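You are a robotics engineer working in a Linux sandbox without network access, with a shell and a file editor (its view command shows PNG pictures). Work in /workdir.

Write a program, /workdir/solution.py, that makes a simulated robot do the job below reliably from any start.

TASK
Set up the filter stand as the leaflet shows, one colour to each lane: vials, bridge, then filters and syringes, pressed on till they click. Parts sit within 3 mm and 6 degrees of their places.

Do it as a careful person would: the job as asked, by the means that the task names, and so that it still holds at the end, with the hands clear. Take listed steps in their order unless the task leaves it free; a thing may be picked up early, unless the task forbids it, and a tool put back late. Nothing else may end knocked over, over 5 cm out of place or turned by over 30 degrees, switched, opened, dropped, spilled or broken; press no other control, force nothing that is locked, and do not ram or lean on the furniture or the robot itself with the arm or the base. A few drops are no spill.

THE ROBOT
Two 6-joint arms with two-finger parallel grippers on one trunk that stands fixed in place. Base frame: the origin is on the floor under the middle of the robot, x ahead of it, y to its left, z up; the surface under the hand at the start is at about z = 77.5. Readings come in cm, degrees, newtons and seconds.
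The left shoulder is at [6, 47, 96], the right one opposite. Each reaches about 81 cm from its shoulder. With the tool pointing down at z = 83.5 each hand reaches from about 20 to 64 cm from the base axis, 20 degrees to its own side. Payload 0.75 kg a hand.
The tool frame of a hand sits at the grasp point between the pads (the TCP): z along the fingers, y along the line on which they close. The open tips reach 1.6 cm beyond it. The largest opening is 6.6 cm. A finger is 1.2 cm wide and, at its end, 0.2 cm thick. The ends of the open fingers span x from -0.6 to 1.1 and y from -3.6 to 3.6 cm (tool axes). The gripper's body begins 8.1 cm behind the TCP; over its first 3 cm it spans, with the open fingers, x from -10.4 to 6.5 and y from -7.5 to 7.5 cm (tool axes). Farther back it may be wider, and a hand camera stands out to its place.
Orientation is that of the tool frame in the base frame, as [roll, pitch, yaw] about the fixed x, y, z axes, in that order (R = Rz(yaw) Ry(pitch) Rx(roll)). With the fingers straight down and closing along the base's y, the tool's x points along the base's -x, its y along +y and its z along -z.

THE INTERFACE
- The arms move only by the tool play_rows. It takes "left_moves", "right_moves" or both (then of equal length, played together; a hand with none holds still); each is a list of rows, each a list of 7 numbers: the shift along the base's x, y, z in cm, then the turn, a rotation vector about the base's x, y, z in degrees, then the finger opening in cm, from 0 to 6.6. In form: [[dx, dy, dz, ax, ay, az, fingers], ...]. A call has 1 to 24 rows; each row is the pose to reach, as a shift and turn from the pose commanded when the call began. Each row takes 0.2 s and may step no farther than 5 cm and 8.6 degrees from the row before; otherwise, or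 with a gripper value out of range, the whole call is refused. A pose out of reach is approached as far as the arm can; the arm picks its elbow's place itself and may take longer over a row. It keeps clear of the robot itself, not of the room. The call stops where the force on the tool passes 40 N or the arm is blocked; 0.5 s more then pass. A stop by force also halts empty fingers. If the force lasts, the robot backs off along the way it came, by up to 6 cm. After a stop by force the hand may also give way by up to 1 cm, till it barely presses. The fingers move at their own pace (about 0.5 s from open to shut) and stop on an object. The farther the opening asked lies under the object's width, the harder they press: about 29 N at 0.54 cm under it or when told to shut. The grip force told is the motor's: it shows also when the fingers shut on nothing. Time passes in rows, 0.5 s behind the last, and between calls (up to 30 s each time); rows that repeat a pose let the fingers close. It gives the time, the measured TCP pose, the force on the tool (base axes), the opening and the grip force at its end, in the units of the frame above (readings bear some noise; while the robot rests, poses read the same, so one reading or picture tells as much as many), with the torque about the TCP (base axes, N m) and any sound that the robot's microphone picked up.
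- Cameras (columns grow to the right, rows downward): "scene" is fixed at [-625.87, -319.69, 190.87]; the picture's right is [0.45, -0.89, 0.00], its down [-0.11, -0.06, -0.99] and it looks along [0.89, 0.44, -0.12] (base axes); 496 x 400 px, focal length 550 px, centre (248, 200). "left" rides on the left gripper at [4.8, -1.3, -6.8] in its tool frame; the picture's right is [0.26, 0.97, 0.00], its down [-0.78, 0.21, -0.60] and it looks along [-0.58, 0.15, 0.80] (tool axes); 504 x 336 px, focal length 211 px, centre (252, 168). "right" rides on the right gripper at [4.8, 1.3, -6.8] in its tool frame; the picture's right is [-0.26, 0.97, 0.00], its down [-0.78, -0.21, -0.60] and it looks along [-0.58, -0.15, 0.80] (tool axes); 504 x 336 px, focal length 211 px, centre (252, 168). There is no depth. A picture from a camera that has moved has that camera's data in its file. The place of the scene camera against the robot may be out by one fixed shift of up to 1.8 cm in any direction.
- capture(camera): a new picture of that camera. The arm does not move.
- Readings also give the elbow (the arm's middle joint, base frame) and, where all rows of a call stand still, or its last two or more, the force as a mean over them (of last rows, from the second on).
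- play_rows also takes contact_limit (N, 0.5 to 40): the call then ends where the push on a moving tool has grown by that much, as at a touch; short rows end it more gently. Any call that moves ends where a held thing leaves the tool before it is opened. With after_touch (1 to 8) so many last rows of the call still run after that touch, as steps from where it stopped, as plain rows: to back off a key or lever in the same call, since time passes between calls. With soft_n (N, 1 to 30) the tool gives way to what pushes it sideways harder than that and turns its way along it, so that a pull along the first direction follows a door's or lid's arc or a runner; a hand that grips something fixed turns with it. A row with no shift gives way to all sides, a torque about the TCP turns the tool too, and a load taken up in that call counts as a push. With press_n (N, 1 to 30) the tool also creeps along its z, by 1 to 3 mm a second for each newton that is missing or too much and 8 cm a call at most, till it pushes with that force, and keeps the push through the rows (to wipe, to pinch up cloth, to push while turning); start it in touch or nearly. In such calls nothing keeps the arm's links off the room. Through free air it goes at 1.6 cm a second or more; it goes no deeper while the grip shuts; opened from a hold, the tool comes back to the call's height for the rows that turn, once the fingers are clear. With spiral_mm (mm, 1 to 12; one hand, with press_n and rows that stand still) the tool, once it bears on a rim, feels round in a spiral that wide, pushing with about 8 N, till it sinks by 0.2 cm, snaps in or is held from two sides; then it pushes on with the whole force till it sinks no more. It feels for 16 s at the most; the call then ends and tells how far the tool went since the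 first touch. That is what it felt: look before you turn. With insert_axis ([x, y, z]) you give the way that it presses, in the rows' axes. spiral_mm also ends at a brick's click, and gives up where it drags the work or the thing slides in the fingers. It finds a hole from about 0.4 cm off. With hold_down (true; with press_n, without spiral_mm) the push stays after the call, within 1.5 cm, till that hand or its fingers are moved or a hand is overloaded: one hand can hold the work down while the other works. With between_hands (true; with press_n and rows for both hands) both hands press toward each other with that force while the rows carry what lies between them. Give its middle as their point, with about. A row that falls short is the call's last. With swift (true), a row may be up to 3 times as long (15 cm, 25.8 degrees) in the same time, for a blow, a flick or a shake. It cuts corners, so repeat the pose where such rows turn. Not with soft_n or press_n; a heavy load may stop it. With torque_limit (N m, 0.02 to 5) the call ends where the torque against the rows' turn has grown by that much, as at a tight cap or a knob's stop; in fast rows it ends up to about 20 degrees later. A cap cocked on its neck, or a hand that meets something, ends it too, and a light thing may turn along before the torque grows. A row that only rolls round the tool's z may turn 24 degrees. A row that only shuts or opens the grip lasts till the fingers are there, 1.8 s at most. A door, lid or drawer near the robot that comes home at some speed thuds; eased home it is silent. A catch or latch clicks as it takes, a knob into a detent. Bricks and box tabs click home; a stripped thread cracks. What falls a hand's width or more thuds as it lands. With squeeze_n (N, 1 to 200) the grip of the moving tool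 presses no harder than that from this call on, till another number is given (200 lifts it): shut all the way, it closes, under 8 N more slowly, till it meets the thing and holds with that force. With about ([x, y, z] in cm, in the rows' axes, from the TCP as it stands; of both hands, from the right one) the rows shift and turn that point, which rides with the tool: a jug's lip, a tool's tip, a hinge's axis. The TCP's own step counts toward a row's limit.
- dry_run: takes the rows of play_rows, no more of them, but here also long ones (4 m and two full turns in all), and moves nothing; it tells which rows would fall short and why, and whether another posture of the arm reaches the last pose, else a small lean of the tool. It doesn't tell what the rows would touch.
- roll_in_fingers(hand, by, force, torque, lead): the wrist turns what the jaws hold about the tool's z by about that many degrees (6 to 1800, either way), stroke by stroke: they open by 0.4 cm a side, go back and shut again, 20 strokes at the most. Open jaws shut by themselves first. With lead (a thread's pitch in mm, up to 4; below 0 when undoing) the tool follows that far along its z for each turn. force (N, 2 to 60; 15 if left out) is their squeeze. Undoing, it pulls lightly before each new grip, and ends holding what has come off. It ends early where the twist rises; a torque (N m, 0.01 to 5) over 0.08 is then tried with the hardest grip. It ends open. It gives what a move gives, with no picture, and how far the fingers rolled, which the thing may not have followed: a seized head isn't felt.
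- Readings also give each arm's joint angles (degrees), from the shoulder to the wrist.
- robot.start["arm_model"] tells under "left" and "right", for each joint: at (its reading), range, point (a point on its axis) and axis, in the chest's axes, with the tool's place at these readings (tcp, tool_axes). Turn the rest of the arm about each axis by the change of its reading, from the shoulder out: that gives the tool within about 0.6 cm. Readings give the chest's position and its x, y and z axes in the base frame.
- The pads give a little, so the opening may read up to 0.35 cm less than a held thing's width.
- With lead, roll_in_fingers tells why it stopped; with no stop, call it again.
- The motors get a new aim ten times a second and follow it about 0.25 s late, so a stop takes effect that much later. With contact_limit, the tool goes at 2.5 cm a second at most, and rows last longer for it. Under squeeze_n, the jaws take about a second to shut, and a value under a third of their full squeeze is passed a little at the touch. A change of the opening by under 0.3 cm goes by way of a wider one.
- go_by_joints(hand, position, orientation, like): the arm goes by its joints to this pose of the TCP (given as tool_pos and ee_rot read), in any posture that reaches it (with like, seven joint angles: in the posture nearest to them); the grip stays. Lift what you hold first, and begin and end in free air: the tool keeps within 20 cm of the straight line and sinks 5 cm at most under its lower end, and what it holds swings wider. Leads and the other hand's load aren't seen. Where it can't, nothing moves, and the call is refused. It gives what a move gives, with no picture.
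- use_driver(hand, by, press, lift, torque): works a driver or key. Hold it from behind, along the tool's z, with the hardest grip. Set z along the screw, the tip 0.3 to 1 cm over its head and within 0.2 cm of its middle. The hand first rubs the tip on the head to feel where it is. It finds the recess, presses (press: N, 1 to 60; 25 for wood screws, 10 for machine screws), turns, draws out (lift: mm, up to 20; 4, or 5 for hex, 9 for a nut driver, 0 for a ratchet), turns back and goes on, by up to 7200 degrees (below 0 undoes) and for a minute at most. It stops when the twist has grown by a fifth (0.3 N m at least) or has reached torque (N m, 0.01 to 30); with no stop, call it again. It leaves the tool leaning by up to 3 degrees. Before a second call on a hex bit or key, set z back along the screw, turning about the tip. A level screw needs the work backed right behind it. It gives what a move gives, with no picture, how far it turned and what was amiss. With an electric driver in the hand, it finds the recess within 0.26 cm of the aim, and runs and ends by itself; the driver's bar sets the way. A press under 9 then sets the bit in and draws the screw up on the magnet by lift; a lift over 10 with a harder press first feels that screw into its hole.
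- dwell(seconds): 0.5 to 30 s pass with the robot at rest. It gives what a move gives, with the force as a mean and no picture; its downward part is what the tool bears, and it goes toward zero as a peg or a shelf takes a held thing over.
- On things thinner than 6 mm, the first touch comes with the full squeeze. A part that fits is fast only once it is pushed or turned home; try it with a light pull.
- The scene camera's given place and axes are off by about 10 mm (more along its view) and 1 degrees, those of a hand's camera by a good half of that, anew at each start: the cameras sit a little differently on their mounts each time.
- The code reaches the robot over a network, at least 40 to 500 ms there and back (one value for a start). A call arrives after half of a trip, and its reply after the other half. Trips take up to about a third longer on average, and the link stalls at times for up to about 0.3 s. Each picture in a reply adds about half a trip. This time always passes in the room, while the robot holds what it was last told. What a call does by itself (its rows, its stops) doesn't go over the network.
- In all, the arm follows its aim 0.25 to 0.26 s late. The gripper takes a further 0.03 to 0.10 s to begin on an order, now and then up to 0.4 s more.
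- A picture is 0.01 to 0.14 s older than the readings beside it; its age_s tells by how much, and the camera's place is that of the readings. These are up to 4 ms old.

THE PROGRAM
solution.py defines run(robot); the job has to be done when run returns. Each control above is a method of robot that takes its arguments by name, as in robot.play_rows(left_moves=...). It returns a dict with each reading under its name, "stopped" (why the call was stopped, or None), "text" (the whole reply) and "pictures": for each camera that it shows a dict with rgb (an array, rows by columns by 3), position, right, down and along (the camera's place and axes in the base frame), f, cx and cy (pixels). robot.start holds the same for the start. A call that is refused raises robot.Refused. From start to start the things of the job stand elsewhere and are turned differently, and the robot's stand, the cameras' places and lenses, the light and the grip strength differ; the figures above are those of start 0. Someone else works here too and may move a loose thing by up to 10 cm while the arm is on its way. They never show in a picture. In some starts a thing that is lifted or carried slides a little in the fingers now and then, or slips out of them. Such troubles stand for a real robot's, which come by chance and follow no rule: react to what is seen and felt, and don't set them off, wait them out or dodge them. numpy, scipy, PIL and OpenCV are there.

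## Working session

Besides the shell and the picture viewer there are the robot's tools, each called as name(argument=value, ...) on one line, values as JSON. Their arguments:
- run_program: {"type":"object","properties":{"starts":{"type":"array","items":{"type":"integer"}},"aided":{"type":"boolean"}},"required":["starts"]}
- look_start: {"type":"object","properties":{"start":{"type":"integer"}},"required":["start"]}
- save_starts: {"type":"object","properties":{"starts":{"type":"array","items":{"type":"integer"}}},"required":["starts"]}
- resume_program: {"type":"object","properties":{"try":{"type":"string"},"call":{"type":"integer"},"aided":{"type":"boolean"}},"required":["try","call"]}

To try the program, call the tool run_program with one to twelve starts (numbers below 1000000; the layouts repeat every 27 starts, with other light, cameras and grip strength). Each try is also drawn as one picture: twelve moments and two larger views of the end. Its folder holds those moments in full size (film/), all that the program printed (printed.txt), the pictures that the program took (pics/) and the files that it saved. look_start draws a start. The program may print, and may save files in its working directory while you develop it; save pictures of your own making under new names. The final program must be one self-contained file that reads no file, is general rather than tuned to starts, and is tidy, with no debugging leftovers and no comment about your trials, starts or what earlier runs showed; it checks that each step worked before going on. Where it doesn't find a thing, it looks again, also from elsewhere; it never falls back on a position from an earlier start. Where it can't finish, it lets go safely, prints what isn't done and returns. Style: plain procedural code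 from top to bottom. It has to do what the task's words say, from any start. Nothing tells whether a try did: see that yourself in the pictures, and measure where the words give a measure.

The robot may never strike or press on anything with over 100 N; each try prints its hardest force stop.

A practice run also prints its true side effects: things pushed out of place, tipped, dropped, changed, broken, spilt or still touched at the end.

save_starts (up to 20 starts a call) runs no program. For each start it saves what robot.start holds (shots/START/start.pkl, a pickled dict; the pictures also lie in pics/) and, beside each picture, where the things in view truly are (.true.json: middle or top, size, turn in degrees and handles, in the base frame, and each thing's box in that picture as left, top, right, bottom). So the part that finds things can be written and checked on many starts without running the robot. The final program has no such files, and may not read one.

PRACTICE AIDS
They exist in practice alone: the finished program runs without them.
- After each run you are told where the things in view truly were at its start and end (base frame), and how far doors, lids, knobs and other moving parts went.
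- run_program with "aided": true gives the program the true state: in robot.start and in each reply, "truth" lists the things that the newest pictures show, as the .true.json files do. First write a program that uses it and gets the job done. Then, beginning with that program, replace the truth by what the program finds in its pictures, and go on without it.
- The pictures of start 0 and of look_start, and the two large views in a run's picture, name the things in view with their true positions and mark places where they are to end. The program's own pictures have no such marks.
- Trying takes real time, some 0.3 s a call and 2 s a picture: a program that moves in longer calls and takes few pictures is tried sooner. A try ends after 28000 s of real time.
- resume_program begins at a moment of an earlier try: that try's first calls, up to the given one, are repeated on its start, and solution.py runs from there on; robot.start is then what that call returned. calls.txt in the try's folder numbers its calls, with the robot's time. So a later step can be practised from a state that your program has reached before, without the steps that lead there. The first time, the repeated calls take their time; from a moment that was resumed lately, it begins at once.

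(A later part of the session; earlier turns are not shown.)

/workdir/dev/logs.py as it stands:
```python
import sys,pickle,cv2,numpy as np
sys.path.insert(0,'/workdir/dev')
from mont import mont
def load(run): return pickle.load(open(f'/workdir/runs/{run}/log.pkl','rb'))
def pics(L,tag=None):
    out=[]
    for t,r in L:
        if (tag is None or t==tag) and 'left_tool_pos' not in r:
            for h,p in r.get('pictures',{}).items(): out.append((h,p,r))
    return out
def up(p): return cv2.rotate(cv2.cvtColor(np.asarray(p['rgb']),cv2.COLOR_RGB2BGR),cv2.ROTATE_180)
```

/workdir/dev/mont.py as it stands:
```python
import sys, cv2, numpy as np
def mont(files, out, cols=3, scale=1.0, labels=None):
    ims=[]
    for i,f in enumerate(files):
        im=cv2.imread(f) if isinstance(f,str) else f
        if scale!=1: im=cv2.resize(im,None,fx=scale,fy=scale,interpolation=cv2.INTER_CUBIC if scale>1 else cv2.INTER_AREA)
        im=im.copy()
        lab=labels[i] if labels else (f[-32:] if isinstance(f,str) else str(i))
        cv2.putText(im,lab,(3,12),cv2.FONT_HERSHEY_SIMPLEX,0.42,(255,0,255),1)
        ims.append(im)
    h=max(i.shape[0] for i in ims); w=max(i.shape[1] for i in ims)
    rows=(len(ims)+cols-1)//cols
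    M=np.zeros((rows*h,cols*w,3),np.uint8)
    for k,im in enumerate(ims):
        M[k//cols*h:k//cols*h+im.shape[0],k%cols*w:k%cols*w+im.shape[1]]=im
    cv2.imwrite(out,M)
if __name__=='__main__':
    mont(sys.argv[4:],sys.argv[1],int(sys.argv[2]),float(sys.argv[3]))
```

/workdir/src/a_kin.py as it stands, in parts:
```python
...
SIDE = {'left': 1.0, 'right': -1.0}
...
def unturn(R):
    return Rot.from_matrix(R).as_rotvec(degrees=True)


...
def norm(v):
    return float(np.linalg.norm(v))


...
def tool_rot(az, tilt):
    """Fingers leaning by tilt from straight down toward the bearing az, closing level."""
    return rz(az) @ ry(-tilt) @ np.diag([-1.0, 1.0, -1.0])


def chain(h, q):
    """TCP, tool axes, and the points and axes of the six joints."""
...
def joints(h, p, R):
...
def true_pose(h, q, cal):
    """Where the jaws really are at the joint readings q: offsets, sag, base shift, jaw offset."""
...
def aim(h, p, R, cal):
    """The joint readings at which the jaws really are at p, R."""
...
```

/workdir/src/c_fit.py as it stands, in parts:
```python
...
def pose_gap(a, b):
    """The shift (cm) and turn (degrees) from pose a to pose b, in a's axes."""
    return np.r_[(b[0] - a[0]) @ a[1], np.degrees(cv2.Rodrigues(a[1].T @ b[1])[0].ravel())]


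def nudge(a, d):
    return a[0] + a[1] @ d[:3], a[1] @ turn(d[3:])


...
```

```bash
cd /workdir && head -24 runs/021*/printed.txt | cut -c1-230
```

```text
1  travel 11 t 3.0 real 1.9 q-qc [-0.97 -0.29 -1.28  1.    1.55 -1.  ] q [ 21.69 -35.32 120.88  -0.8   87.43  24.65] []
2  byjoints t 5.1 real 1.7 None dq [-0.2   0.27 -0.17  0.65  0.45 -0.29] moved [ 21.36  22.99   8.62 -52.01 -68.94  26.13]
3  t 6.7 err [-0.05 -0.04 -0.22] [-0.27  0.28 -0.32] q-qc [-0.11  0.41 -0.2   0.42  0.68 -0.18] F [0.4, 1.4, 4.0] []
4 same 7.5 q-q0 [-0.14  0.4  -0.19  0.65  0.62 -0.45] dp [-0.01  0.01 -0.03] dR [0.04 0.08 0.11]
5 same 8.3 q-q0 [-0.14  0.39 -0.14  0.61  0.6  -0.4 ] dp [-0.02  0.01 -0.04] dR [0.04 0.08 0.11]
6 same 9.1 q-q0 [-0.09  0.43 -0.15  0.46  0.71 -0.23] dp [-0.03  0.02 -0.07] dR [-0.03  0.11  0.02]
7 same 9.8 q-q0 [-0.13  0.48 -0.11  0.43  0.56 -0.26] dp [-0.01  0.   -0.12] dR [-0.03  0.1   0.12]
8 dwell 11.4 q-q0 [-0.12  0.51  0.03 -0.09  0.3   0.28] dp [ 0.03  0.01 -0.15] dR [-0.05 -0.12  0.15]
9 dwell 13.0 q-q0 [-0.11  0.51  0.14 -0.24  0.2   0.29] dp [ 0.01  0.02 -0.2 ] dR [-0.17 -0.1   0.29]
10 same8 15.2 q-q0 [-0.09  0.51  0.26 -0.45  0.16  0.47] dp [-0.02  0.02 -0.26] dR [-0.23 -0.08  0.29]
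11 same8 17.4 q-q0 [-0.06  0.57  0.23 -0.33  0.21  0.39] dp [-0.02  0.06 -0.32] dR [-0.2   0.02  0.3 ]
12 sh 0.1 18.2 q-q0 [-0.04  0.57  0.29 -0.59  0.16  0.66] dp [-0.01  0.06 -0.32] dR [-0.24 -0.08  0.28]
13 sh 0.2 19.0 q-q0 [-0.06  0.56  0.34 -0.74 -0.01  0.8 ] dp [ 0.01  0.06 -0.31] dR [-0.22 -0.2   0.35]
14 sh 0.3 19.8 q-q0 [-0.06  0.65  0.47  0.03 -0.02 -0.12] dp [-0.1   0.14 -0.59] dR [-0.19  0.4   0.65]
15 sh 0.4 20.6 q-q0 [-0.06  0.69  0.42  0.26  0.01 -0.28] dp [-0.1   0.16 -0.62] dR [-0.1   0.48  0.64]
16 sh 0.5 21.4 q-q0 [-0.09  0.73  0.46  0.11 -0.03 -0.25] dp [-0.09  0.12 -0.67] dR [-0.22  0.51  0.68]
17 sh 0.6 22.1 q-q0 [-0.1   0.76  0.44 -0.27 -0.05  0.22] dp [-0.05  0.08 -0.63] dR [-0.23  0.31  0.53]
18 j4 0.1 22.9 q-q0 [-0.08  0.75  0.49 -0.37 -0.05  0.27] dp [-0.07  0.08 -0.65] dR [-0.29  0.33  0.55]
19 j4 0.2 23.7 q-q0 [-0.1   0.78  0.43 -0.15 -0.01  0.05] dp [-0.07  0.08 -0.67] dR [-0.25  0.43  0.57]
20 j4 0.3 24.5 q-q0 [-0.1   0.8   0.45 -0.19 -0.03  0.1 ] dp [-0.07  0.08 -0.69] dR [-0.26  0.42  0.56]
21 j4 0.4 25.3 q-q0 [-0.1   0.8   0.49 -0.24 -0.05  0.16] dp [-0.08  0.07 -0.71] dR [-0.26  0.42  0.56]
22 j4 0.5 26.1 q-q0 [-0.04  0.99  0.45 -0.4   0.45  0.67] dp [-0.15 -0.01 -0.9 ] dR [-0.27  0.69 -0.01]
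23 j4 0.6 26.9 q-q0 [-0.03  0.99  0.48 -0.45  0.44  0.74] dp [-0.16 -0.01 -0.92] dR [-0.27  0.69 -0.02]
24 j0 0.1 27.6 q-q0 [-0.04  0.99  0.49 -0.25  0.45  0.62] dp [-0.18  0.01 -0.95] dR [-0.18  0.77 -0.03]
```

```bash
cd /workdir && cat > src/d_move.py <<'EOF'


# ---------------------------------------------------------------- driving the arms

ROBOT = {}
ARMS = {'left': {}, 'right': {}}
SOUNDS = []


def read_pose(reply, h):
    return np.array(reply[h + '_tool_pos'], float), Rot.from_euler('xyz', reply[h + '_ee_rot'], degrees=True).as_matrix()


def note(reply):
    for h, arm in ARMS.items():
        arm.update(q=joints(h, *read_pose(reply, h)), opening=reply[h + '_opening'])
    SOUNDS.extend(re.findall('snap|click|pop|thud', str(reply.get('heard'))))


def jaw(h):
    return true_pose(h, ARMS[h]['q'], ARMS[h]['cal'])


def friction(h, q):
    """How far each joint sags from its command, and the half width of the band in which it sticks."""
    p, R, points, axes = chain(h, q)
    reach = norm((p - 12 * R[:, 2] - points[0])[:2]) - 33
    low = np.array([-.2, -.1 + .02 * reach, 0, -.1, -.15, -.1])
    high = np.array([.2, 1.4 + .06 * reach, .85, .1, .25, .1])
    return (low + high) / 2, (high - low) / 2


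def between(h, a, b, shift, angle):
    """Joint steps from a to b, none of which moves the tool by more than shift or angle."""
    n = max(1, int(np.ceil(abs(b - a).max() / 12)))
    while True:
        path = [a + (b - a) * k / n for k in range(n + 1)]
        poses = [chain(h, q)[:2] for q in path]
        gaps = np.array([pose_gap(u, v) for u, v in zip(poses, poses[1:])])
        worst = max(np.linalg.norm(gaps[:, :3], axis=1).max() / shift, np.linalg.norm(gaps[:, 3:], axis=1).max() / angle)
        if worst <= 1:
            return path[1:]
        n = max(n + 1, int(n * worst))


def play(h, commands):
    """Plays joint commands as rows. Gives False if the arm was stopped on its way."""
    arm = ARMS[h]
    path = [q for a, b in zip([arm['command']] + commands, commands) for q in between(h, a, b, 4.8, 8.3)]
    for i in range(0, len(path), 24):
        p0, R0 = chain(h, arm['command'])[:2]
        poses = [chain(h, q)[:2] for q in path[i:i + 24]]
        rows = [[float(v) for v in (*(p - p0), *unturn(R @ R0.T), arm['grip'])] for p, R in poses]
        reply = ROBOT['it'].play_rows(**{h + '_moves': rows})
        note(reply)
        arm['command'] = path[i:i + 24][-1]
        if reply['stopped'] or 'out of reach' in reply['text'] or norm(read_pose(reply, h)[0] - poses[-1][0]) > 9:
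            arm.update(command=arm['q'].copy(), lead=np.zeros(6), exact=False)
            return False
    return True


def follow(h, path):
    """Takes the arm through these joint readings, commanding ahead by sag and friction."""
    arm = ARMS[h]
    commands = []
    for last, q in zip([arm['q']] + path, path):
        arm['lead'] = np.clip(arm['lead'] + (q - last) / .06, -1, 1)
        sag, band = friction(h, q)
        commands.append(q - sag + arm['lead'] * band)
    return play(h, commands + commands[-1:])


def straight(h, start, goal, step):
    """Joint readings along the straight line between two poses of the jaws."""
    gap = pose_gap(start, goal)
    n = int(np.ceil(max(norm(gap[:3]) / step, norm(gap[3:]) / 5, .1)))
    return [aim(h, *nudge(start, gap * k / n), ARMS[h]['cal']) for k in range(1, n + 1)]


def glide(h, goal, step=1.5):
    return follow(h, straight(h, jaw(h), goal, step))


def synchronise(h):
    """Makes the commanded pose known again, which it isn't at the start or after a stop."""
    arm = ARMS[h]
    q = arm['q'] - friction(h, arm['q'])[0]
    p, R = chain(h, q)[:2]
    try:
        reply = ROBOT['it'].go_by_joints(hand=h, position=p.tolist(), like=np.insert(q, 2, 0).tolist(),
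                                         orientation=Rot.from_matrix(R).as_euler('xyz', degrees=True).tolist())
    except ROBOT['it'].Refused:
        return
    note(reply)
    arm.update(command=q, lead=np.zeros(6), exact=not reply['stopped'])


def inch(h, dq, rows=2):
    """A small step of single joints from the last command; the others rest amid their friction."""
    arm = ARMS[h]
    lead = np.where(abs(dq) > .02, np.sign(dq), 0)
    start = arm['command'] + (lead - arm['lead']) * friction(h, arm['q'])[1] * .85
    arm['lead'] = lead
    return play(h, [start + dq * k / rows for k in range(1, rows + 1)] + [start + dq])


def levers(h, point):
    """How far a point that rides with the tool goes for a degree of each joint."""
    p, R, points, axes = chain(h, ARMS[h]['q'])
    return np.radians(np.cross(axes, point - points)).T


def centre(h, offset, spot, tolerance):
    """Brings a point given in the jaw frame over a spot, where the shoulder alone will lower it."""
    for _ in range(6):
        p, R = jaw(h)
        point = p + R @ offset
        J = levers(h, point)
        miss = spot - point
        miss = miss[:2] - J[:2, 1] * miss[2] / J[2, 1]
        if norm(miss) < tolerance:
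            return True
        A = J[:2, [0, 2]] - np.outer(J[:2, 1], J[2, [0, 2]]) / J[2, 1]
        dq = np.linalg.solve(A.T @ A + .004 * np.eye(2), A.T @ miss)
        if not inch(h, np.array([dq[0], 0, np.clip(dq[1], -.4, .4), 0, 0, 0]), 1):
            break
    return False


def sink(h, depth):
    """Lowers the tool by the shoulder alone, which pushes straight down and not aside."""
    dq = depth / -levers(h, jaw(h)[0])[2, 1]
    return inch(h, np.array([0, dq, 0, 0, 0, 0]), int(np.ceil(depth / .2)))


def set_grip(h, opening):
    ARMS[h]['grip'] = opening
    inch(h, np.zeros(6), 3)
    if opening > 0 and abs(ARMS[h]['opening'] - opening) > .3:
        inch(h, np.zeros(6), 3)
EOF
sed -i '1s/^/import re\n\n/' src/a_kin.py
cat > dev/wrap.py <<'EOF'


# ---- dev only
import pickle, time, traceback
np.set_printoptions(precision=2, suppress=True, linewidth=200)
LOG = []
class Spy:
    def __init__(s, r): s.r = r; s.start = r.start; s.Refused = r.Refused; s.truth = r.start.get('truth', []); LOG.append(('start', {}, dict(r.start)))
    def __getattr__(s, name):
        def f(**kw):
            r = getattr(s.r, name)(**kw); LOG.append((name, kw, dict(r))); s.truth = r.get('truth', s.truth)
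            if r.get('stopped') or r.get('heard') or 'out of reach' in r['text']: print('   #%d' % (len(LOG) - 1), name, r.get('stopped'), r.get('heard'), 'REACH' * ('out of reach' in r['text']))
            return r
        return f
EOF
cat > dev/s1.py <<'EOF'
SURVEY = [(25, 40, 104, -5, 12), (30, 27, 107, 0, 30), (27, 16, 104, 5, 3), (37, 14, 108, -25, 28), (34, 3, 109, -50, 18),
          (41, 8, 103, -30, 45), (35, 14, 102, 15, 35), (22, 32, 108, -45, 8)]
def run(robot):
    ROBOT['it'] = robot = Spy(robot)
    try:
        note(robot.start)
        for h, arm in ARMS.items():
            arm.update(command=arm['q'].copy(), lead=np.zeros(6), exact=False, grip=6.6, cal=np.zeros(21))
        view = lambda h, v: aim(h, np.array([v[0], v[1] * SIDE[h], v[2]], float), tool_rot(v[3] * SIDE[h], v[4]), ARMS[h]['cal'])
        for h in SIDE:
            follow(h, between(h, ARMS[h]['q'], view(h, SURVEY[-1]), 4.2, 7.5)); synchronise(h)
        for h in SIDE:
            for v in SURVEY:
                q = view(h, v); follow(h, between(h, ARMS[h]['q'], q, 4.2, 7.5) + [q]); robot.capture(camera=h)
    finally:
        pickle.dump(LOG, open('log.pkl', 'wb'))
EOF
cat src/a_kin.py src/b_shape.py src/c_fit.py src/d_move.py dev/wrap.py dev/s1.py > solution.py; python3 - <<'EOF'
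exec(open('/workdir/solution.py').read())
for v in SURVEY: print(joints('left',np.array(v[:3],float),tool_rot(v[3],v[4])))
EOF
```

```text
[ 24.07 -37.88 127.49  -3.97  79.06  19.43]
[ 54.98 -21.64 115.04 -25.79  70.25  60.3 ]
[57.3   2.01 91.48 -2.67 85.12 62.5 ]
[ 52.23   1.49  88.88 -13.71  64.96  30.33]
[58.54 21.94 55.76 -2.64 84.5   8.38]
[ 54.52   8.31  96.56 -29.51  36.55  42.33]
[ 63.5    9.54  92.46 -35.86  73.61  87.58]
[ 42.88 -31.67 115.7    0.29  87.98  -2.11]
```

run_program(starts=[37,33], aided=true)

```text
start 37: the program ran to its end; ended at 50 s after 36 calls; force stops 0; side effects: none; picture: runs/022_start37/film.png
truly, at the start (base frame, cm): filter stand middle [45.9, 26.4, 82.5], turned -93.0 degrees; port bridge middle [32.2, 15.9, 79.3], turned 92.0 degrees; collecting vial middle [29.0, 54.8, 80.3], turned 176.0 degrees; collecting vial middle [58.3, 29.7, 80.3], turned -114.0 degrees; collecting vial middle [55.6, 44.9, 80.3], turned 108.0 degrees; collecting vial middle [49.2, 64.0, 80.3], turned 57.0 degrees; disc filter middle [41.8, -3.1, 79.9], turned -102.0 degrees; sample syringe middle [55.6, -16.1, 84.4], turned -79.0 degrees; disc filter middle [39.7, -13.3, 79.9], turned -102.0 degrees; sample syringe middle [54.6, -11.0, 84.4], turned -79.0 degrees; disc filter middle [42.9, 2.0, 79.9], turned -102.0 degrees; disc filter middle [40.8, -8.2, 79.9], turned -102.0 degrees; monitor middle [49.4, -41.6, 95.5], turned -102.0 degrees; filter block middle [41.3, -5.7, 78.5], turned -102.0 degrees
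truly, at the end (base frame, cm): filter stand middle [45.9, 26.4, 82.5], turned -93.0 degrees; port bridge middle [32.2, 15.9, 79.3], turned 92.0 degrees; collecting vial middle [29.0, 54.8, 80.3], turned 176.0 degrees; collecting vial middle [58.3, 29.7, 80.3], turned -114.0 degrees; collecting vial middle [55.6, 44.9, 80.3], turned 108.0 degrees; collecting vial middle [49.2, 64.0, 80.3], turned 57.0 degrees; disc filter middle [41.8, -3.1, 79.9], turned -102.0 degrees; sample syringe middle [55.6, -16.1, 84.4], turned -79.0 degrees; disc filter middle [39.7, -13.3, 79.9], turned -102.0 degrees; sample syringe middle [54.6, -11.0, 84.4], turned -79.0 degrees; disc filter middle [42.9, 2.0, 79.9], turned -102.0 degrees; sample syringe middle [52.7, -0.8, 84.4], turned -79.0 degrees; disc filter middle [40.8, -8.2, 79.9], turned -102.0 degrees; sample syringe middle [53.7, -5.9, 84.4], turned -79.0 degrees; monitor middle [49.4, -41.6, 95.5], turned -102.0 degrees; vial tray middle [44.0, 52.0, 78.1], turned -90.0 degrees

start 33: the program ran to its end; ended at 53 s after 36 calls; force stops 0; side effects: none; picture: runs/022_start33/film.png
truly, at the start (base frame, cm): filter stand middle [58.2, 19.0, 82.5], turned -111.0 degrees; port bridge middle [43.0, 16.8, 79.3], turned -94.0 degrees; collecting vial middle [33.0, 16.4, 80.3], turned -30.0 degrees; collecting vial middle [30.5, 46.9, 80.3], turned 57.0 degrees; collecting vial middle [41.8, 45.9, 80.3], turned 58.0 degrees; disc filter middle [36.2, -7.2, 79.9], turned -71.0 degrees; disc filter middle [34.6, -2.3, 79.9], turned -71.0 degrees; sample syringe middle [52.6, -5.7, 84.4], turned -62.0 degrees; sample syringe middle [55.1, -10.3, 84.4], turned -62.0 degrees; monitor middle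 [54.4, -46.6, 95.5], turned -102.0 degrees; filter block middle [37.1, -9.6, 78.5], turned -71.0 degrees; vial tray middle [56.2, 50.1, 78.1], turned -124.0 degrees
truly, at the end (base frame, cm): filter stand middle [58.2, 19.0, 82.5], turned -111.0 degrees; port bridge middle [43.0, 16.8, 79.3], turned -94.0 degrees; collecting vial middle [60.8, 53.3, 80.7], turned -40.0 degrees; collecting vial middle [33.0, 16.4, 80.3], turned -30.0 degrees; collecting vial middle [30.5, 46.9, 80.3], turned 57.0 degrees; collecting vial middle [41.8, 45.9, 80.3], turned 58.0 degrees; disc filter middle [36.2, -7.2, 79.9], turned -71.0 degrees; sample syringe middle [60.0, -19.5, 84.4], turned -62.0 degrees; disc filter middle [39.6, -17.0, 79.9], turned -71.0 degrees; sample syringe middle [57.6, -14.9, 84.4], turned -62.0 degrees; disc filter middle [34.6, -2.3, 79.9], turned -71.0 degrees; sample syringe middle [52.6, -5.7, 84.4], turned -62.0 degrees; disc filter middle [37.9, -12.1, 79.9], turned -71.0 degrees; sample syringe middle [55.1, -10.3, 84.4], turned -62.0 degrees; monitor middle [54.4, -46.6, 95.5], turned -102.0 degrees; filter block middle [37.1, -9.6, 78.5], turned -71.0 degrees
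```

```bash
cd /workdir && cat > dev/show.py <<'EOF'
import sys,glob; sys.path.insert(0,'/workdir/dev')
from logs import *
run=glob.glob('/workdir/runs/'+sys.argv[1]+'*')[0].split('/')[-1]
L=load(run); P=[(h,p,n) for n,(name,kw,r) in enumerate(L) if name=='capture' for h,p in r['pictures'].items()]
cols=int(sys.argv[2]); sc=float(sys.argv[3])
if len(sys.argv)>4:
    a=sys.argv[4]; P=[x for x in P if (int(a.split('-')[0])<=x[2]<=int(a.split('-')[1]) if '-' in a else str(x[2]) in a.split(','))]
crop=[int(v) for v in sys.argv[5].split(',')] if len(sys.argv)>5 else [0,0,504,336]
mont([up(p)[crop[1]:crop[3],crop[0]:crop[2]] for h,p,n in P],'/workdir/view/a.png',cols,sc,[f'{n} {h}' for h,p,n in P])
EOF
ls runs | tail -3; python3 dev/show.py 022_start37 4 0.75
```

```text
021_start5
022_start33
022_start37
```

View /workdir/view/a.png

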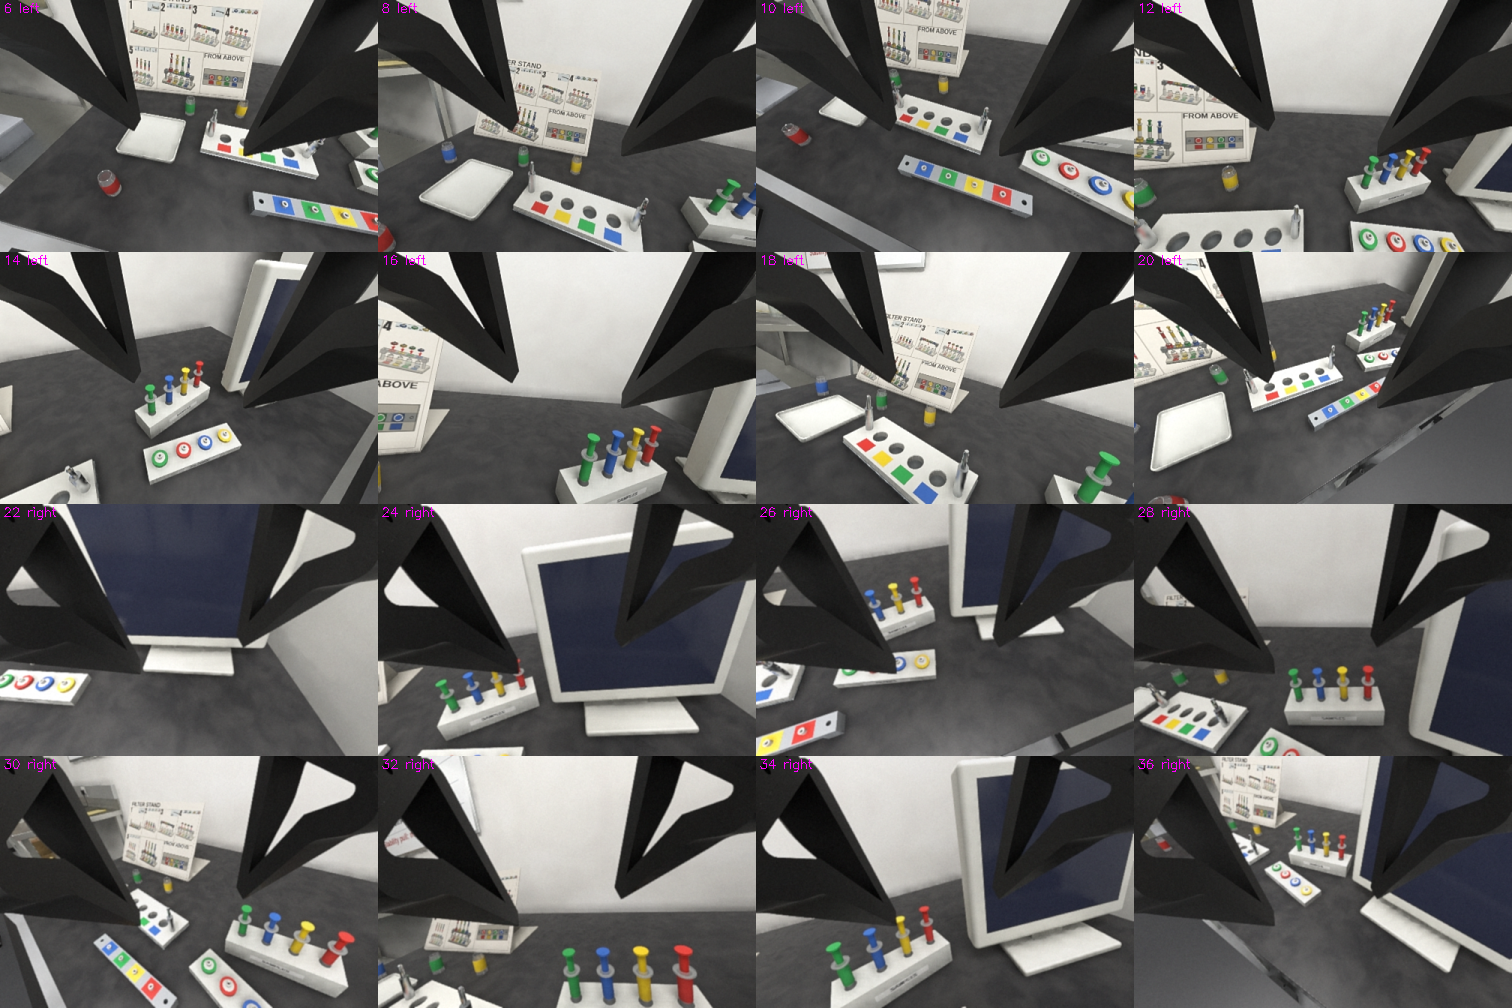

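```bash
cd /workdir; ls; wc -l src/*.py dev/*.py; cat src/a_kin.py
```

```text
dev
pics
runs
shots
solution.py
src
start0
view
  109 src/a_kin.py
  160 src/b_shape.py
   98 src/c_fit.py
  141 src/d_move.py
  116 dev/ba.py
   87 dev/base.py
   30 dev/c1.py
   57 dev/dims.py
   13 dev/e1.py
   30 dev/e2.py
   31 dev/e3.py
   67 dev/ffit.py
   37 dev/kfit.py
   37 dev/kin.py
   19 dev/layouts.py
   11 dev/logs.py
   18 dev/mont.py
   10 dev/ov.py
   16 dev/s1.py
    9 dev/show.py
   12 dev/stiff.py
   21 dev/v_base.py
   14 dev/wrap.py
   17 dev/x1.py
   27 dev/x2.py
   17 dev/x3.py
   24 dev/x4.py
   23 dev/x5.py
   11 dev/x6.py
   16 dev/x7.py
   25 dev/x8.py
   19 dev/x9.py
  109 dev/x_base.py
   50 dev/x_vis.py
    6 dev/z1.py
   45 dev/z2.py
   53 dev/z3.py
 1585 total
import re

import numpy as np
import cv2
from scipy.spatial import ConvexHull
from scipy.spatial.transform import Rotation as Rot

SIDE = {'left': 1.0, 'right': -1.0}
UPPER, CRANK, FORE, HAND = 30.0, 5.955, 30.0, 19.975
LONG = float(np.hypot(UPPER, CRANK))
LIMITS = np.array([[-170, 170], [-100, 68], [8, 172], [-168, 168], [-100, 121], [-168, 168]])
TABLE = 77.5
UP = np.array([0.0, 0.0, 1.0])
EYE = np.eye(3)


def rz(a):
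    c, s = np.cos(np.radians(a)), np.sin(np.radians(a))
    return np.array([[c, -s, 0], [s, c, 0], [0, 0, 1.0]])


def ry(a):
    c, s = np.cos(np.radians(a)), np.sin(np.radians(a))
    return np.array([[c, 0, s], [0, 1.0, 0], [-s, 0, c]])


def turn(v):
    return cv2.Rodrigues(np.radians(np.asarray(v, float)))[0]


def unturn(R):
    return Rot.from_matrix(R).as_rotvec(degrees=True)


def wrap(a):
    return (a + 180) % 360 - 180


def norm(v):
    return float(np.linalg.norm(v))


def bearing(v):
    return float(np.degrees(np.arctan2(v[1], v[0])))


def shoulder(h):
    return np.array([6.0, 47 * SIDE[h], 96.0])


def tool_rot(az, tilt):
    """Fingers leaning by tilt from straight down toward the bearing az, closing level."""
    return rz(az) @ ry(-tilt) @ np.diag([-1.0, 1.0, -1.0])


def chain(h, q):
    """TCP, tool axes, and the points and axes of the six joints."""
    s = -SIDE[h]
    R0 = rz(s * q[0])
    R1 = R0 @ ry(q[1])
    R2 = R1 @ ry(q[2])
    R3 = R2 @ rz(s * q[3])
    R = R3 @ ry(q[4]) @ rz(s * q[5])
    base = shoulder(h)
    elbow = base + R1 @ [CRANK, 0, UPPER]
    wrist = elbow + FORE * R2[:, 2]
    points = np.array([base, base, elbow, wrist, wrist, wrist])
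    axes = np.array([s * UP, R0[:, 1], R0[:, 1], s * R2[:, 2], R3[:, 1], s * R[:, 2]])
    return wrist + HAND * R[:, 2], R, points, axes


def jacobian(h, q):
    """Shift (cm) and turn (degrees) of the tool for a degree of each joint."""
    p, R, points, axes = chain(h, q)
    return np.vstack([np.radians(np.cross(axes, p - points)).T, axes.T])


def joints(h, p, R):
    s = -SIDE[h]
    w = p - R[:, 2] * HAND - shoulder(h)
    az = bearing(w)
    bend = np.arccos(np.clip((w @ w - LONG ** 2 - FORE ** 2) / (2 * LONG * FORE), -1, 1))
    crank = np.degrees(np.arctan2(CRANK, UPPER))
    q1 = np.degrees(np.arctan2(np.hypot(w[0], w[1]), w[2])
                    - np.arctan2(FORE * np.sin(bend), LONG + FORE * np.cos(bend))) - crank
    q2 = np.degrees(bend) + crank
    M = (rz(az) @ ry(q1 + q2)).T @ R
    a, c = bearing(M[:, 2]), bearing([-M[2, 0], M[2, 1]])
    b = np.degrees(np.arccos(np.clip(M[2, 2], -1, 1)))
    return np.array([s * az, q1, q2, s * a, b, s * c])


def true_pose(h, q, cal):
    """Where the jaws really are at the joint readings q: offsets, sag, base shift, jaw offset."""
    p, R, points, axes = chain(h, q)
    arm = p - 12 * R[:, 2] - points
    lever = (axes[:, 1] * arm[:, 0] - axes[:, 0] * arm[:, 1]) / [1, 50, 30, 8, 8, 8]
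    p, R = chain(h, q + cal[:6] + cal[6:12] * lever)[:2]
    return p + cal[12:15] + R @ cal[15:18], R @ turn(cal[18:21])


def aim(h, p, R, cal):
    """The joint readings at which the jaws really are at p, R."""
    a, A = p, R
    for _ in range(4):
        q = joints(h, a, A)
        b, B = true_pose(h, q, cal)
        a, A = a + p - b, R @ B.T @ A
    return joints(h, a, A)
```

```bash
cd /workdir; cat src/b_shape.py src/c_fit.py
```

```text
# ---------------------------------------------------------------- shapes of the things

COLOURS = ['red', 'yellow', 'green', 'blue']
BRIGHT, DARK = 4, 5
CHANNELS = np.array([[1, -.5, -.5], [.5, .5, -1], [-.5, 1, -.5], [-.6, -.4, 1],
                     [1 / 3, 1 / 3, 1 / 3], [-1 / 3, -1 / 3, -1 / 3]], np.float32)
D = dict(pitch=5.0, slot=5.2, pin=11.3, plate=1.9, sa=12.83, sb=4.82, well=1.49, pw=1.6, py0=-4.3, py1=-2.1,
         deck=2.82, ba=12.61, bb=1.61, bw=1.6, bh=1.4, eye=.43, port=3.6,
         vr=1.42, v0=1.33, v1=4.52, fr=1.645, f0=1.0, f1=1.9, ff=.09, fz=1.9, fw=1.05, f2=2.8,
         sr=.875, s0=4.874, s1=8.455, rod=.54, s2=9.3, s3=11.877, thumb=.928, s4=12.11,
         pr=.764, p0=3.694, br=.852, b0=.986, tr=.213, t0=.07, ka=10.62, kb=3.22, fb=2.0, yb=4.8)
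LANES = (np.arange(4) - 1.5) * D['pitch']
SLOTS = (np.arange(4) - 1.5) * D['slot']


def hull(points):
    """A convex solid: its planes, middle and radius."""
    points = np.array(points, float)
    middle = (points.min(0) + points.max(0)) / 2
    return np.unique(ConvexHull(points).equations.round(6), axis=0), middle, np.linalg.norm(points - middle, axis=1).max()


def box(a, b, z0, z1, x=0.0):
    return hull([[x + i * a, j * b, z] for i in (-1, 1) for j in (-1, 1) for z in (z0, z1)])


def rod(r, z0, z1, x=0.0):
    return hull([[x + r * np.cos(a), r * np.sin(a), z] for a in np.arange(16) * np.pi / 8 for z in (z0, z1)])


SOLIDS = {
    'stand': [box(12.85, 4.85, 0, 1.88)] + [rod(r, 1.9, z, x) for x in (-11.3, 11.3) for r, z in ((.75, 7.2), (.4, 10.1))],
    'bridge': [box(12.6, 1.6, 2.0, 2.88)] + [box(1.3, 1.6, 0, 2.0, x) for x in (-11.3, 11.3)] + [rod(.5, 2.8, 3.6, x) for x in LANES],
    'vial': [rod(1.4, 1.4, 4.5), rod(1.4, 0, 5.7)],
    'filter': [rod(1.57, 1.15, 1.9), rod(.5, 1.8, 2.8), rod(.2, 0, 1.0)],
    'syringe': [rod(.84, 4.9, 8.4), rod(.44, 8.2, 12.0), rod(.8, 12.0, 12.1), rod(.7, 1.2, 3.7), rod(1.3, 8.8, 9.05), rod(.84, 1.1, 4.9), rod(.2, 0, 1.0)],
    'filter block': [box(10.6, 3.2, 0, 2.0)],
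    'syringe block': [box(10.6, 3.2, 0, 4.8)],
}


def side(a, b, n, inward, channel):
    """Edge samples: points, tangents, the way into the feature, and the colour channel it shows in."""
    a, b = np.array(a, float), np.array(b, float)
    t = .12 + .76 * (np.arange(n) + .5) / n
    return a + t[:, None] * (b - a), np.tile((b - a) / norm(b - a), (n, 1)), np.tile(np.array(inward, float), (n, 1)), np.full(n, channel)


def frame(x0, x1, y0, y1, z, channel, n=6, m=6):
    return [side([x0, y0, z], [x1, y0, z], n, [0, 1, 0], channel), side([x0, y1, z], [x1, y1, z], n, [0, -1, 0], channel),
            side([x0, y0, z], [x0, y1, z], m, [1, 0, 0], channel), side([x1, y0, z], [x1, y1, z], m, [-1, 0, 0], channel)]


def ring(x, z, r, n, channel, way=1):
    a = np.arange(n) * 2 * np.pi / n
    u = np.c_[np.cos(a), np.sin(a), 0 * a]
    return [x, 0, z] + r * u, np.cross(UP, u), -way * u, np.full(n, channel)


def drum(r, z0, z1, channel, eye, n=40, m=8, ends=(0, 1), capped=True):
    """The outline of an upright cylinder, or of a mere sleeve, as seen from eye."""
    out = []
    for end in ends:
        z = (z0, z1)[end]
        P, T, I, K = ring(0, z, r, n, channel)
        wall = ((P - eye) * I).sum(1) > 0
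        cap = capped and (eye[2] > z if end else eye[2] < z)
        I = I if cap else np.tile(UP * (-1 if end else 1), (n, 1))
        out.append([v[wall != cap] for v in (P, T, I, K)])
    d = np.hypot(eye[0], eye[1])
    for s in (-1, 1) if d > 1.05 * r else ():
        a = np.arctan2(eye[1], eye[0]) + s * np.arccos(r / d)
        u = np.array([np.cos(a), np.sin(a), 0])
        out.append(side(r * u + z0 * UP, r * u + z1 * UP, m, -u, channel))
    return out


def rounded(parts, fillet, eye):
    """An outline grown by the radius of its rounded edges."""
    P, T, I, K = (np.concatenate(v) for v in zip(*parts))
    n = np.cross(T, P - eye)
    n *= -np.sign((n * I).sum(1))[:, None] / np.linalg.norm(n, axis=1, keepdims=True)
    return [(P + fillet * n, T, -n, K)]


def slab(a, b, z, eye):
    """The outline of a white block on the dark table."""
    out = []
    for u, v in (([a, 0, 0], [0, b, 0]), ([-a, 0, 0], [0, b, 0]), ([0, b, 0], [a, 0, 0]), ([0, -b, 0], [a, 0, 0])):
        u, v = np.array(u), np.array(v)
        near = (eye - u) @ u > 0
        lift = 0 if near else z
        out.append(side(u - v + lift * UP, u + v + lift * UP, int(2.5 * norm(v)), UP if near else -u / norm(u), BRIGHT))
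    return out


def outline(kind, colour, eye):
    if kind == 'stand':
        parts = frame(-D['sa'], D['sa'], -D['sb'], D['sb'], D['plate'], BRIGHT, 24, 10)
        for k, x in enumerate(LANES):
            parts += frame(x - D['pw'], x + D['pw'], D['py0'], D['py1'], D['plate'] + .04, k)
            parts.append(ring(x, D['plate'], D['well'], 20, DARK))
    elif kind == 'bridge':
        parts = frame(-D['ba'], D['ba'], -D['bb'], D['bb'], D['deck'], BRIGHT, 24, 4)
        parts += [ring(x, D['deck'], D['eye'], 12, DARK) for x in (-D['pin'], D['pin'])]
        for k, x in enumerate(LANES):
            parts += frame(x - D['bw'], x + D['bw'], -D['bh'], D['bh'], D['deck'] + .02, k)
    elif kind == 'vial':
        parts = drum(D['vr'], D['v0'], D['v1'], colour, eye, 48, 12, capped=False)
    elif kind == 'filter':
        parts = rounded(drum(D['fr'] - D['ff'], D['f0'] + D['ff'], D['f1'] - D['ff'], colour, eye, 56, 3), D['ff'], eye)
        if eye[2] > D['f1'] + .15 * np.hypot(eye[0], eye[1]):
            parts.append(ring(0, D['fz'], D['fw'], 24, colour, -1))
    elif kind == 'syringe':
        parts = drum(D['sr'], D['s0'], D['s1'], colour, eye, 24, 14, (0, 1) if eye[2] < D['s1'] else (0,), False)
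        parts += drum(D['rod'], D['s2'], D['s3'], colour, eye, 0, 10, ())
        parts += drum(D['thumb'], D['s3'], D['s4'], colour, eye, 28, 1)
        parts += drum(D['pr'], D['p0'], 4.5, DARK, eye, 20, 0, (0,), False)
        parts += drum(D['br'], D['b0'], 4.5, BRIGHT, eye, 24, 12, (0,), False)
        parts += drum(D['tr'], D['t0'], .7, BRIGHT, eye, 10, 3, (0,), False)
    else:
        parts = slab(D['ka'], D['kb'], D['fb'] if kind == 'filter block' else D['yb'], eye)
    return [np.concatenate(v) for v in zip(*parts)]


def finger_corners(opening, s, back):
    """Inner and outer corners of one finger, so far behind its end, in the jaw frame."""
    y = opening / 2
    return np.array([[x, s * (y + w), 1.51 - back] for x in (-.249 - .357 * back, .74 + .202 * back)
                     for w in (.007 + .099 * back, .192 + .436 * back)])


def finger_outline(opening):
    parts = []
    for s in (-1, 1):
        tip, mid, far = (finger_corners(opening, s, back) for back in (0, 4.2, 5.5))
        if opening > 2.5:
            parts += [side(tip[0], far[0], 24, [.3, s, 0], DARK), side(tip[0], tip[2], 8, [0, s, -1], DARK)]
        parts.append(side(tip[3], mid[3], 24, [-1, 0, -.2], DARK))
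    return [np.concatenate(v) for v in zip(*parts)]


def hidden(eye, points, solids, slack):
    """Which points lie behind one of the solids, these grown by slack."""
    out = np.zeros(len(points), bool)
    rays = points - eye
    length = (rays ** 2).sum(1)
    for planes, middle, radius in solids:
        t = np.clip(rays @ (middle - eye) / length, 0, 1)
        near = np.flatnonzero(((eye + t[:, None] * rays - middle) ** 2).sum(1) < (radius + max(slack, 0)) ** 2)
        if len(near):
            gap = planes[:, :3] @ eye + planes[:, 3] - slack
            rate = rays[near] @ planes[:, :3].T
            t = -gap / np.where(abs(rate) < 1e-9, 1e-9, rate)
            enter = np.where(rate <= -1e-9, t, 0).max(1)
            leave = np.where(rate > -1e-9, t, 1).min(1)
            out[near] |= np.maximum(enter, 0) < np.minimum(leave, 1 - .25 / np.sqrt(length[near]))
    return out


# ---------------------------------------------------------------- fitting shapes to pictures

def project(Y, lens):
    return Y[:, :2] / np.maximum(Y[:, 2:], .3) * lens[0] + lens[1:]


def in_picture(u, depth, margin=4):
    return (depth > 1) & (u[:, 0] > margin) & (u[:, 0] < 503 - margin) & (u[:, 1] > margin) & (u[:, 1] < 335 - margin)


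def edge_normals(edges, t, R, lens):
    P, T, I = (v @ R.T for v in edges[:3])
    P = P + t
    u = project(P, lens)
    along, inward = project(P + .01 * T, lens) - u, project(P + .01 * I, lens) - u
    n = np.c_[along[:, 1], -along[:, 0]]
    n /= np.linalg.norm(n, axis=1, keepdims=True) + 1e-12
    return P, u, n * -np.sign((n * inward).sum(1))[:, None]


def peak(values, weights):
    """Where each row has its weighted maximum, between the samples, and how high that is."""
    j = np.argmax((values * weights)[:, 1:-1], 1) + 1
    k = np.arange(len(j))
    a, b, c = values[k, j - 1], values[k, j], values[k, j + 1]
    return j + np.clip(.5 * (a - c) / np.minimum(a - 2 * b + c, -1e-6), -1, 1), np.where((b >= a) & (b >= c), b, 0)


def edge_offsets(img, u, n, channel, width):
    """How far out along each normal the feature's edge really lies (px), and its strength."""
    s = np.arange(-width - 3, width + 3.01, .5)
    at = (u[:, None] + n[:, None] * s[None, :, None]).astype(np.float32)
    across = np.c_[-n[:, 1], n[:, 0]].astype(np.float32)
    profile = sum(cv2.remap(img, at[..., 0] + k * across[:, :1], at[..., 1] + k * across[:, 1:], cv2.INTER_CUBIC,
                            borderMode=cv2.BORDER_REPLICATE) for k in (-.7, 0, .7)) / 3
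    coded, linear = (v[:, :-4] + 2 * v[:, 1:-3] - 2 * v[:, 3:-1] - v[:, 4:] for v in (profile / 4, profile ** 2))
    s = s[2:-2]
    drop = np.einsum('nsk,nk->ns', coded, CHANNELS[channel])
    j, strength = peak(drop, np.exp(-.5 * (s / (width + .5)) ** 2) * (abs(s) <= width + .01))
    near = abs(np.arange(len(s)) - j[:, None]) <= 2.5
    step = (linear * near[..., None]).sum(1)
    exact, height = peak(np.einsum('nsk,nk->ns', linear, step), near)
    return s[0] + .5 * np.where(height > 0, exact, j), strength


def pose_gap(a, b):
    """The shift (cm) and turn (degrees) from pose a to pose b, in a's axes."""
    return np.r_[(b[0] - a[0]) @ a[1], np.degrees(cv2.Rodrigues(a[1].T @ b[1])[0].ravel())]


def nudge(a, d):
    return a[0] + a[1] @ d[:3], a[1] @ turn(d[3:])


def compose(a, b):
    return a[0] + a[1] @ b[0], a[1] @ b[1]


def invert(a):
    return -a[0] @ a[1], a[1].T


def spread(rel, shift, angle):
    """Covariance of a thing's pose in a camera that is itself unsure by shift and angle."""
    eye = invert(rel)[0]
    A = np.eye(6)
    A[:3, 3:] = np.radians(np.cross(eye, EYE).T)
    return A @ np.diag(np.r_[[shift] * 3, [angle] * 3] ** 2) @ A.T


def fit(pic, edges_at, rel, cov, widths, prior=None):
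    """Moves the pose rel (thing in camera) till the edges lie on the picture's. Gives None if too little shows."""
    prior = rel if prior is None else prior
    firm = np.linalg.inv(cov)
    for step, width in enumerate(widths):
        if step in (0, len(widths) // 2):
            edges = edges_at(rel)
            if len(edges[0]) < 12:
                return None
        P, u, n = edge_normals(edges, *rel, pic['lens'])
        seen = in_picture(u, P[:, 2])
        off, strength = edge_offsets(pic['img'], u, n, edges[3], width)
        w = (seen & (strength > pic['faint'])) / (1 + (off / (.3 * width)) ** 2) ** 2
        z = np.maximum(P[:, 2:], .3)
        g = (np.c_[n, -(n * P[:, :2]).sum(1, keepdims=True) / z] * pic['lens'][0] / z) @ rel[1]
        J = np.c_[g, np.radians(np.cross(edges[0], g))]
        w = w / max(.45, .3 * width) ** 2
        info, pull = J.T @ (J * w[:, None]), J.T @ (w * off)
        last = rel
        rel = nudge(rel, np.linalg.solve(info + firm, pull - firm @ pose_gap(prior, rel)))
    good = seen & (strength > pic['faint']) & (abs(off) < .9)
    if seen.sum() < 12:
        return None
    tinted = seen & (edges[3] < BRIGHT)
    return dict(rel=rel, at=nudge(last, np.linalg.solve(info + 1e-2 * np.eye(6), pull)), info=info, count=int(good.sum()),
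                share=good.sum() / seen.sum(), tinted=(good & tinted).sum() / max(1, tinted.sum()))
```

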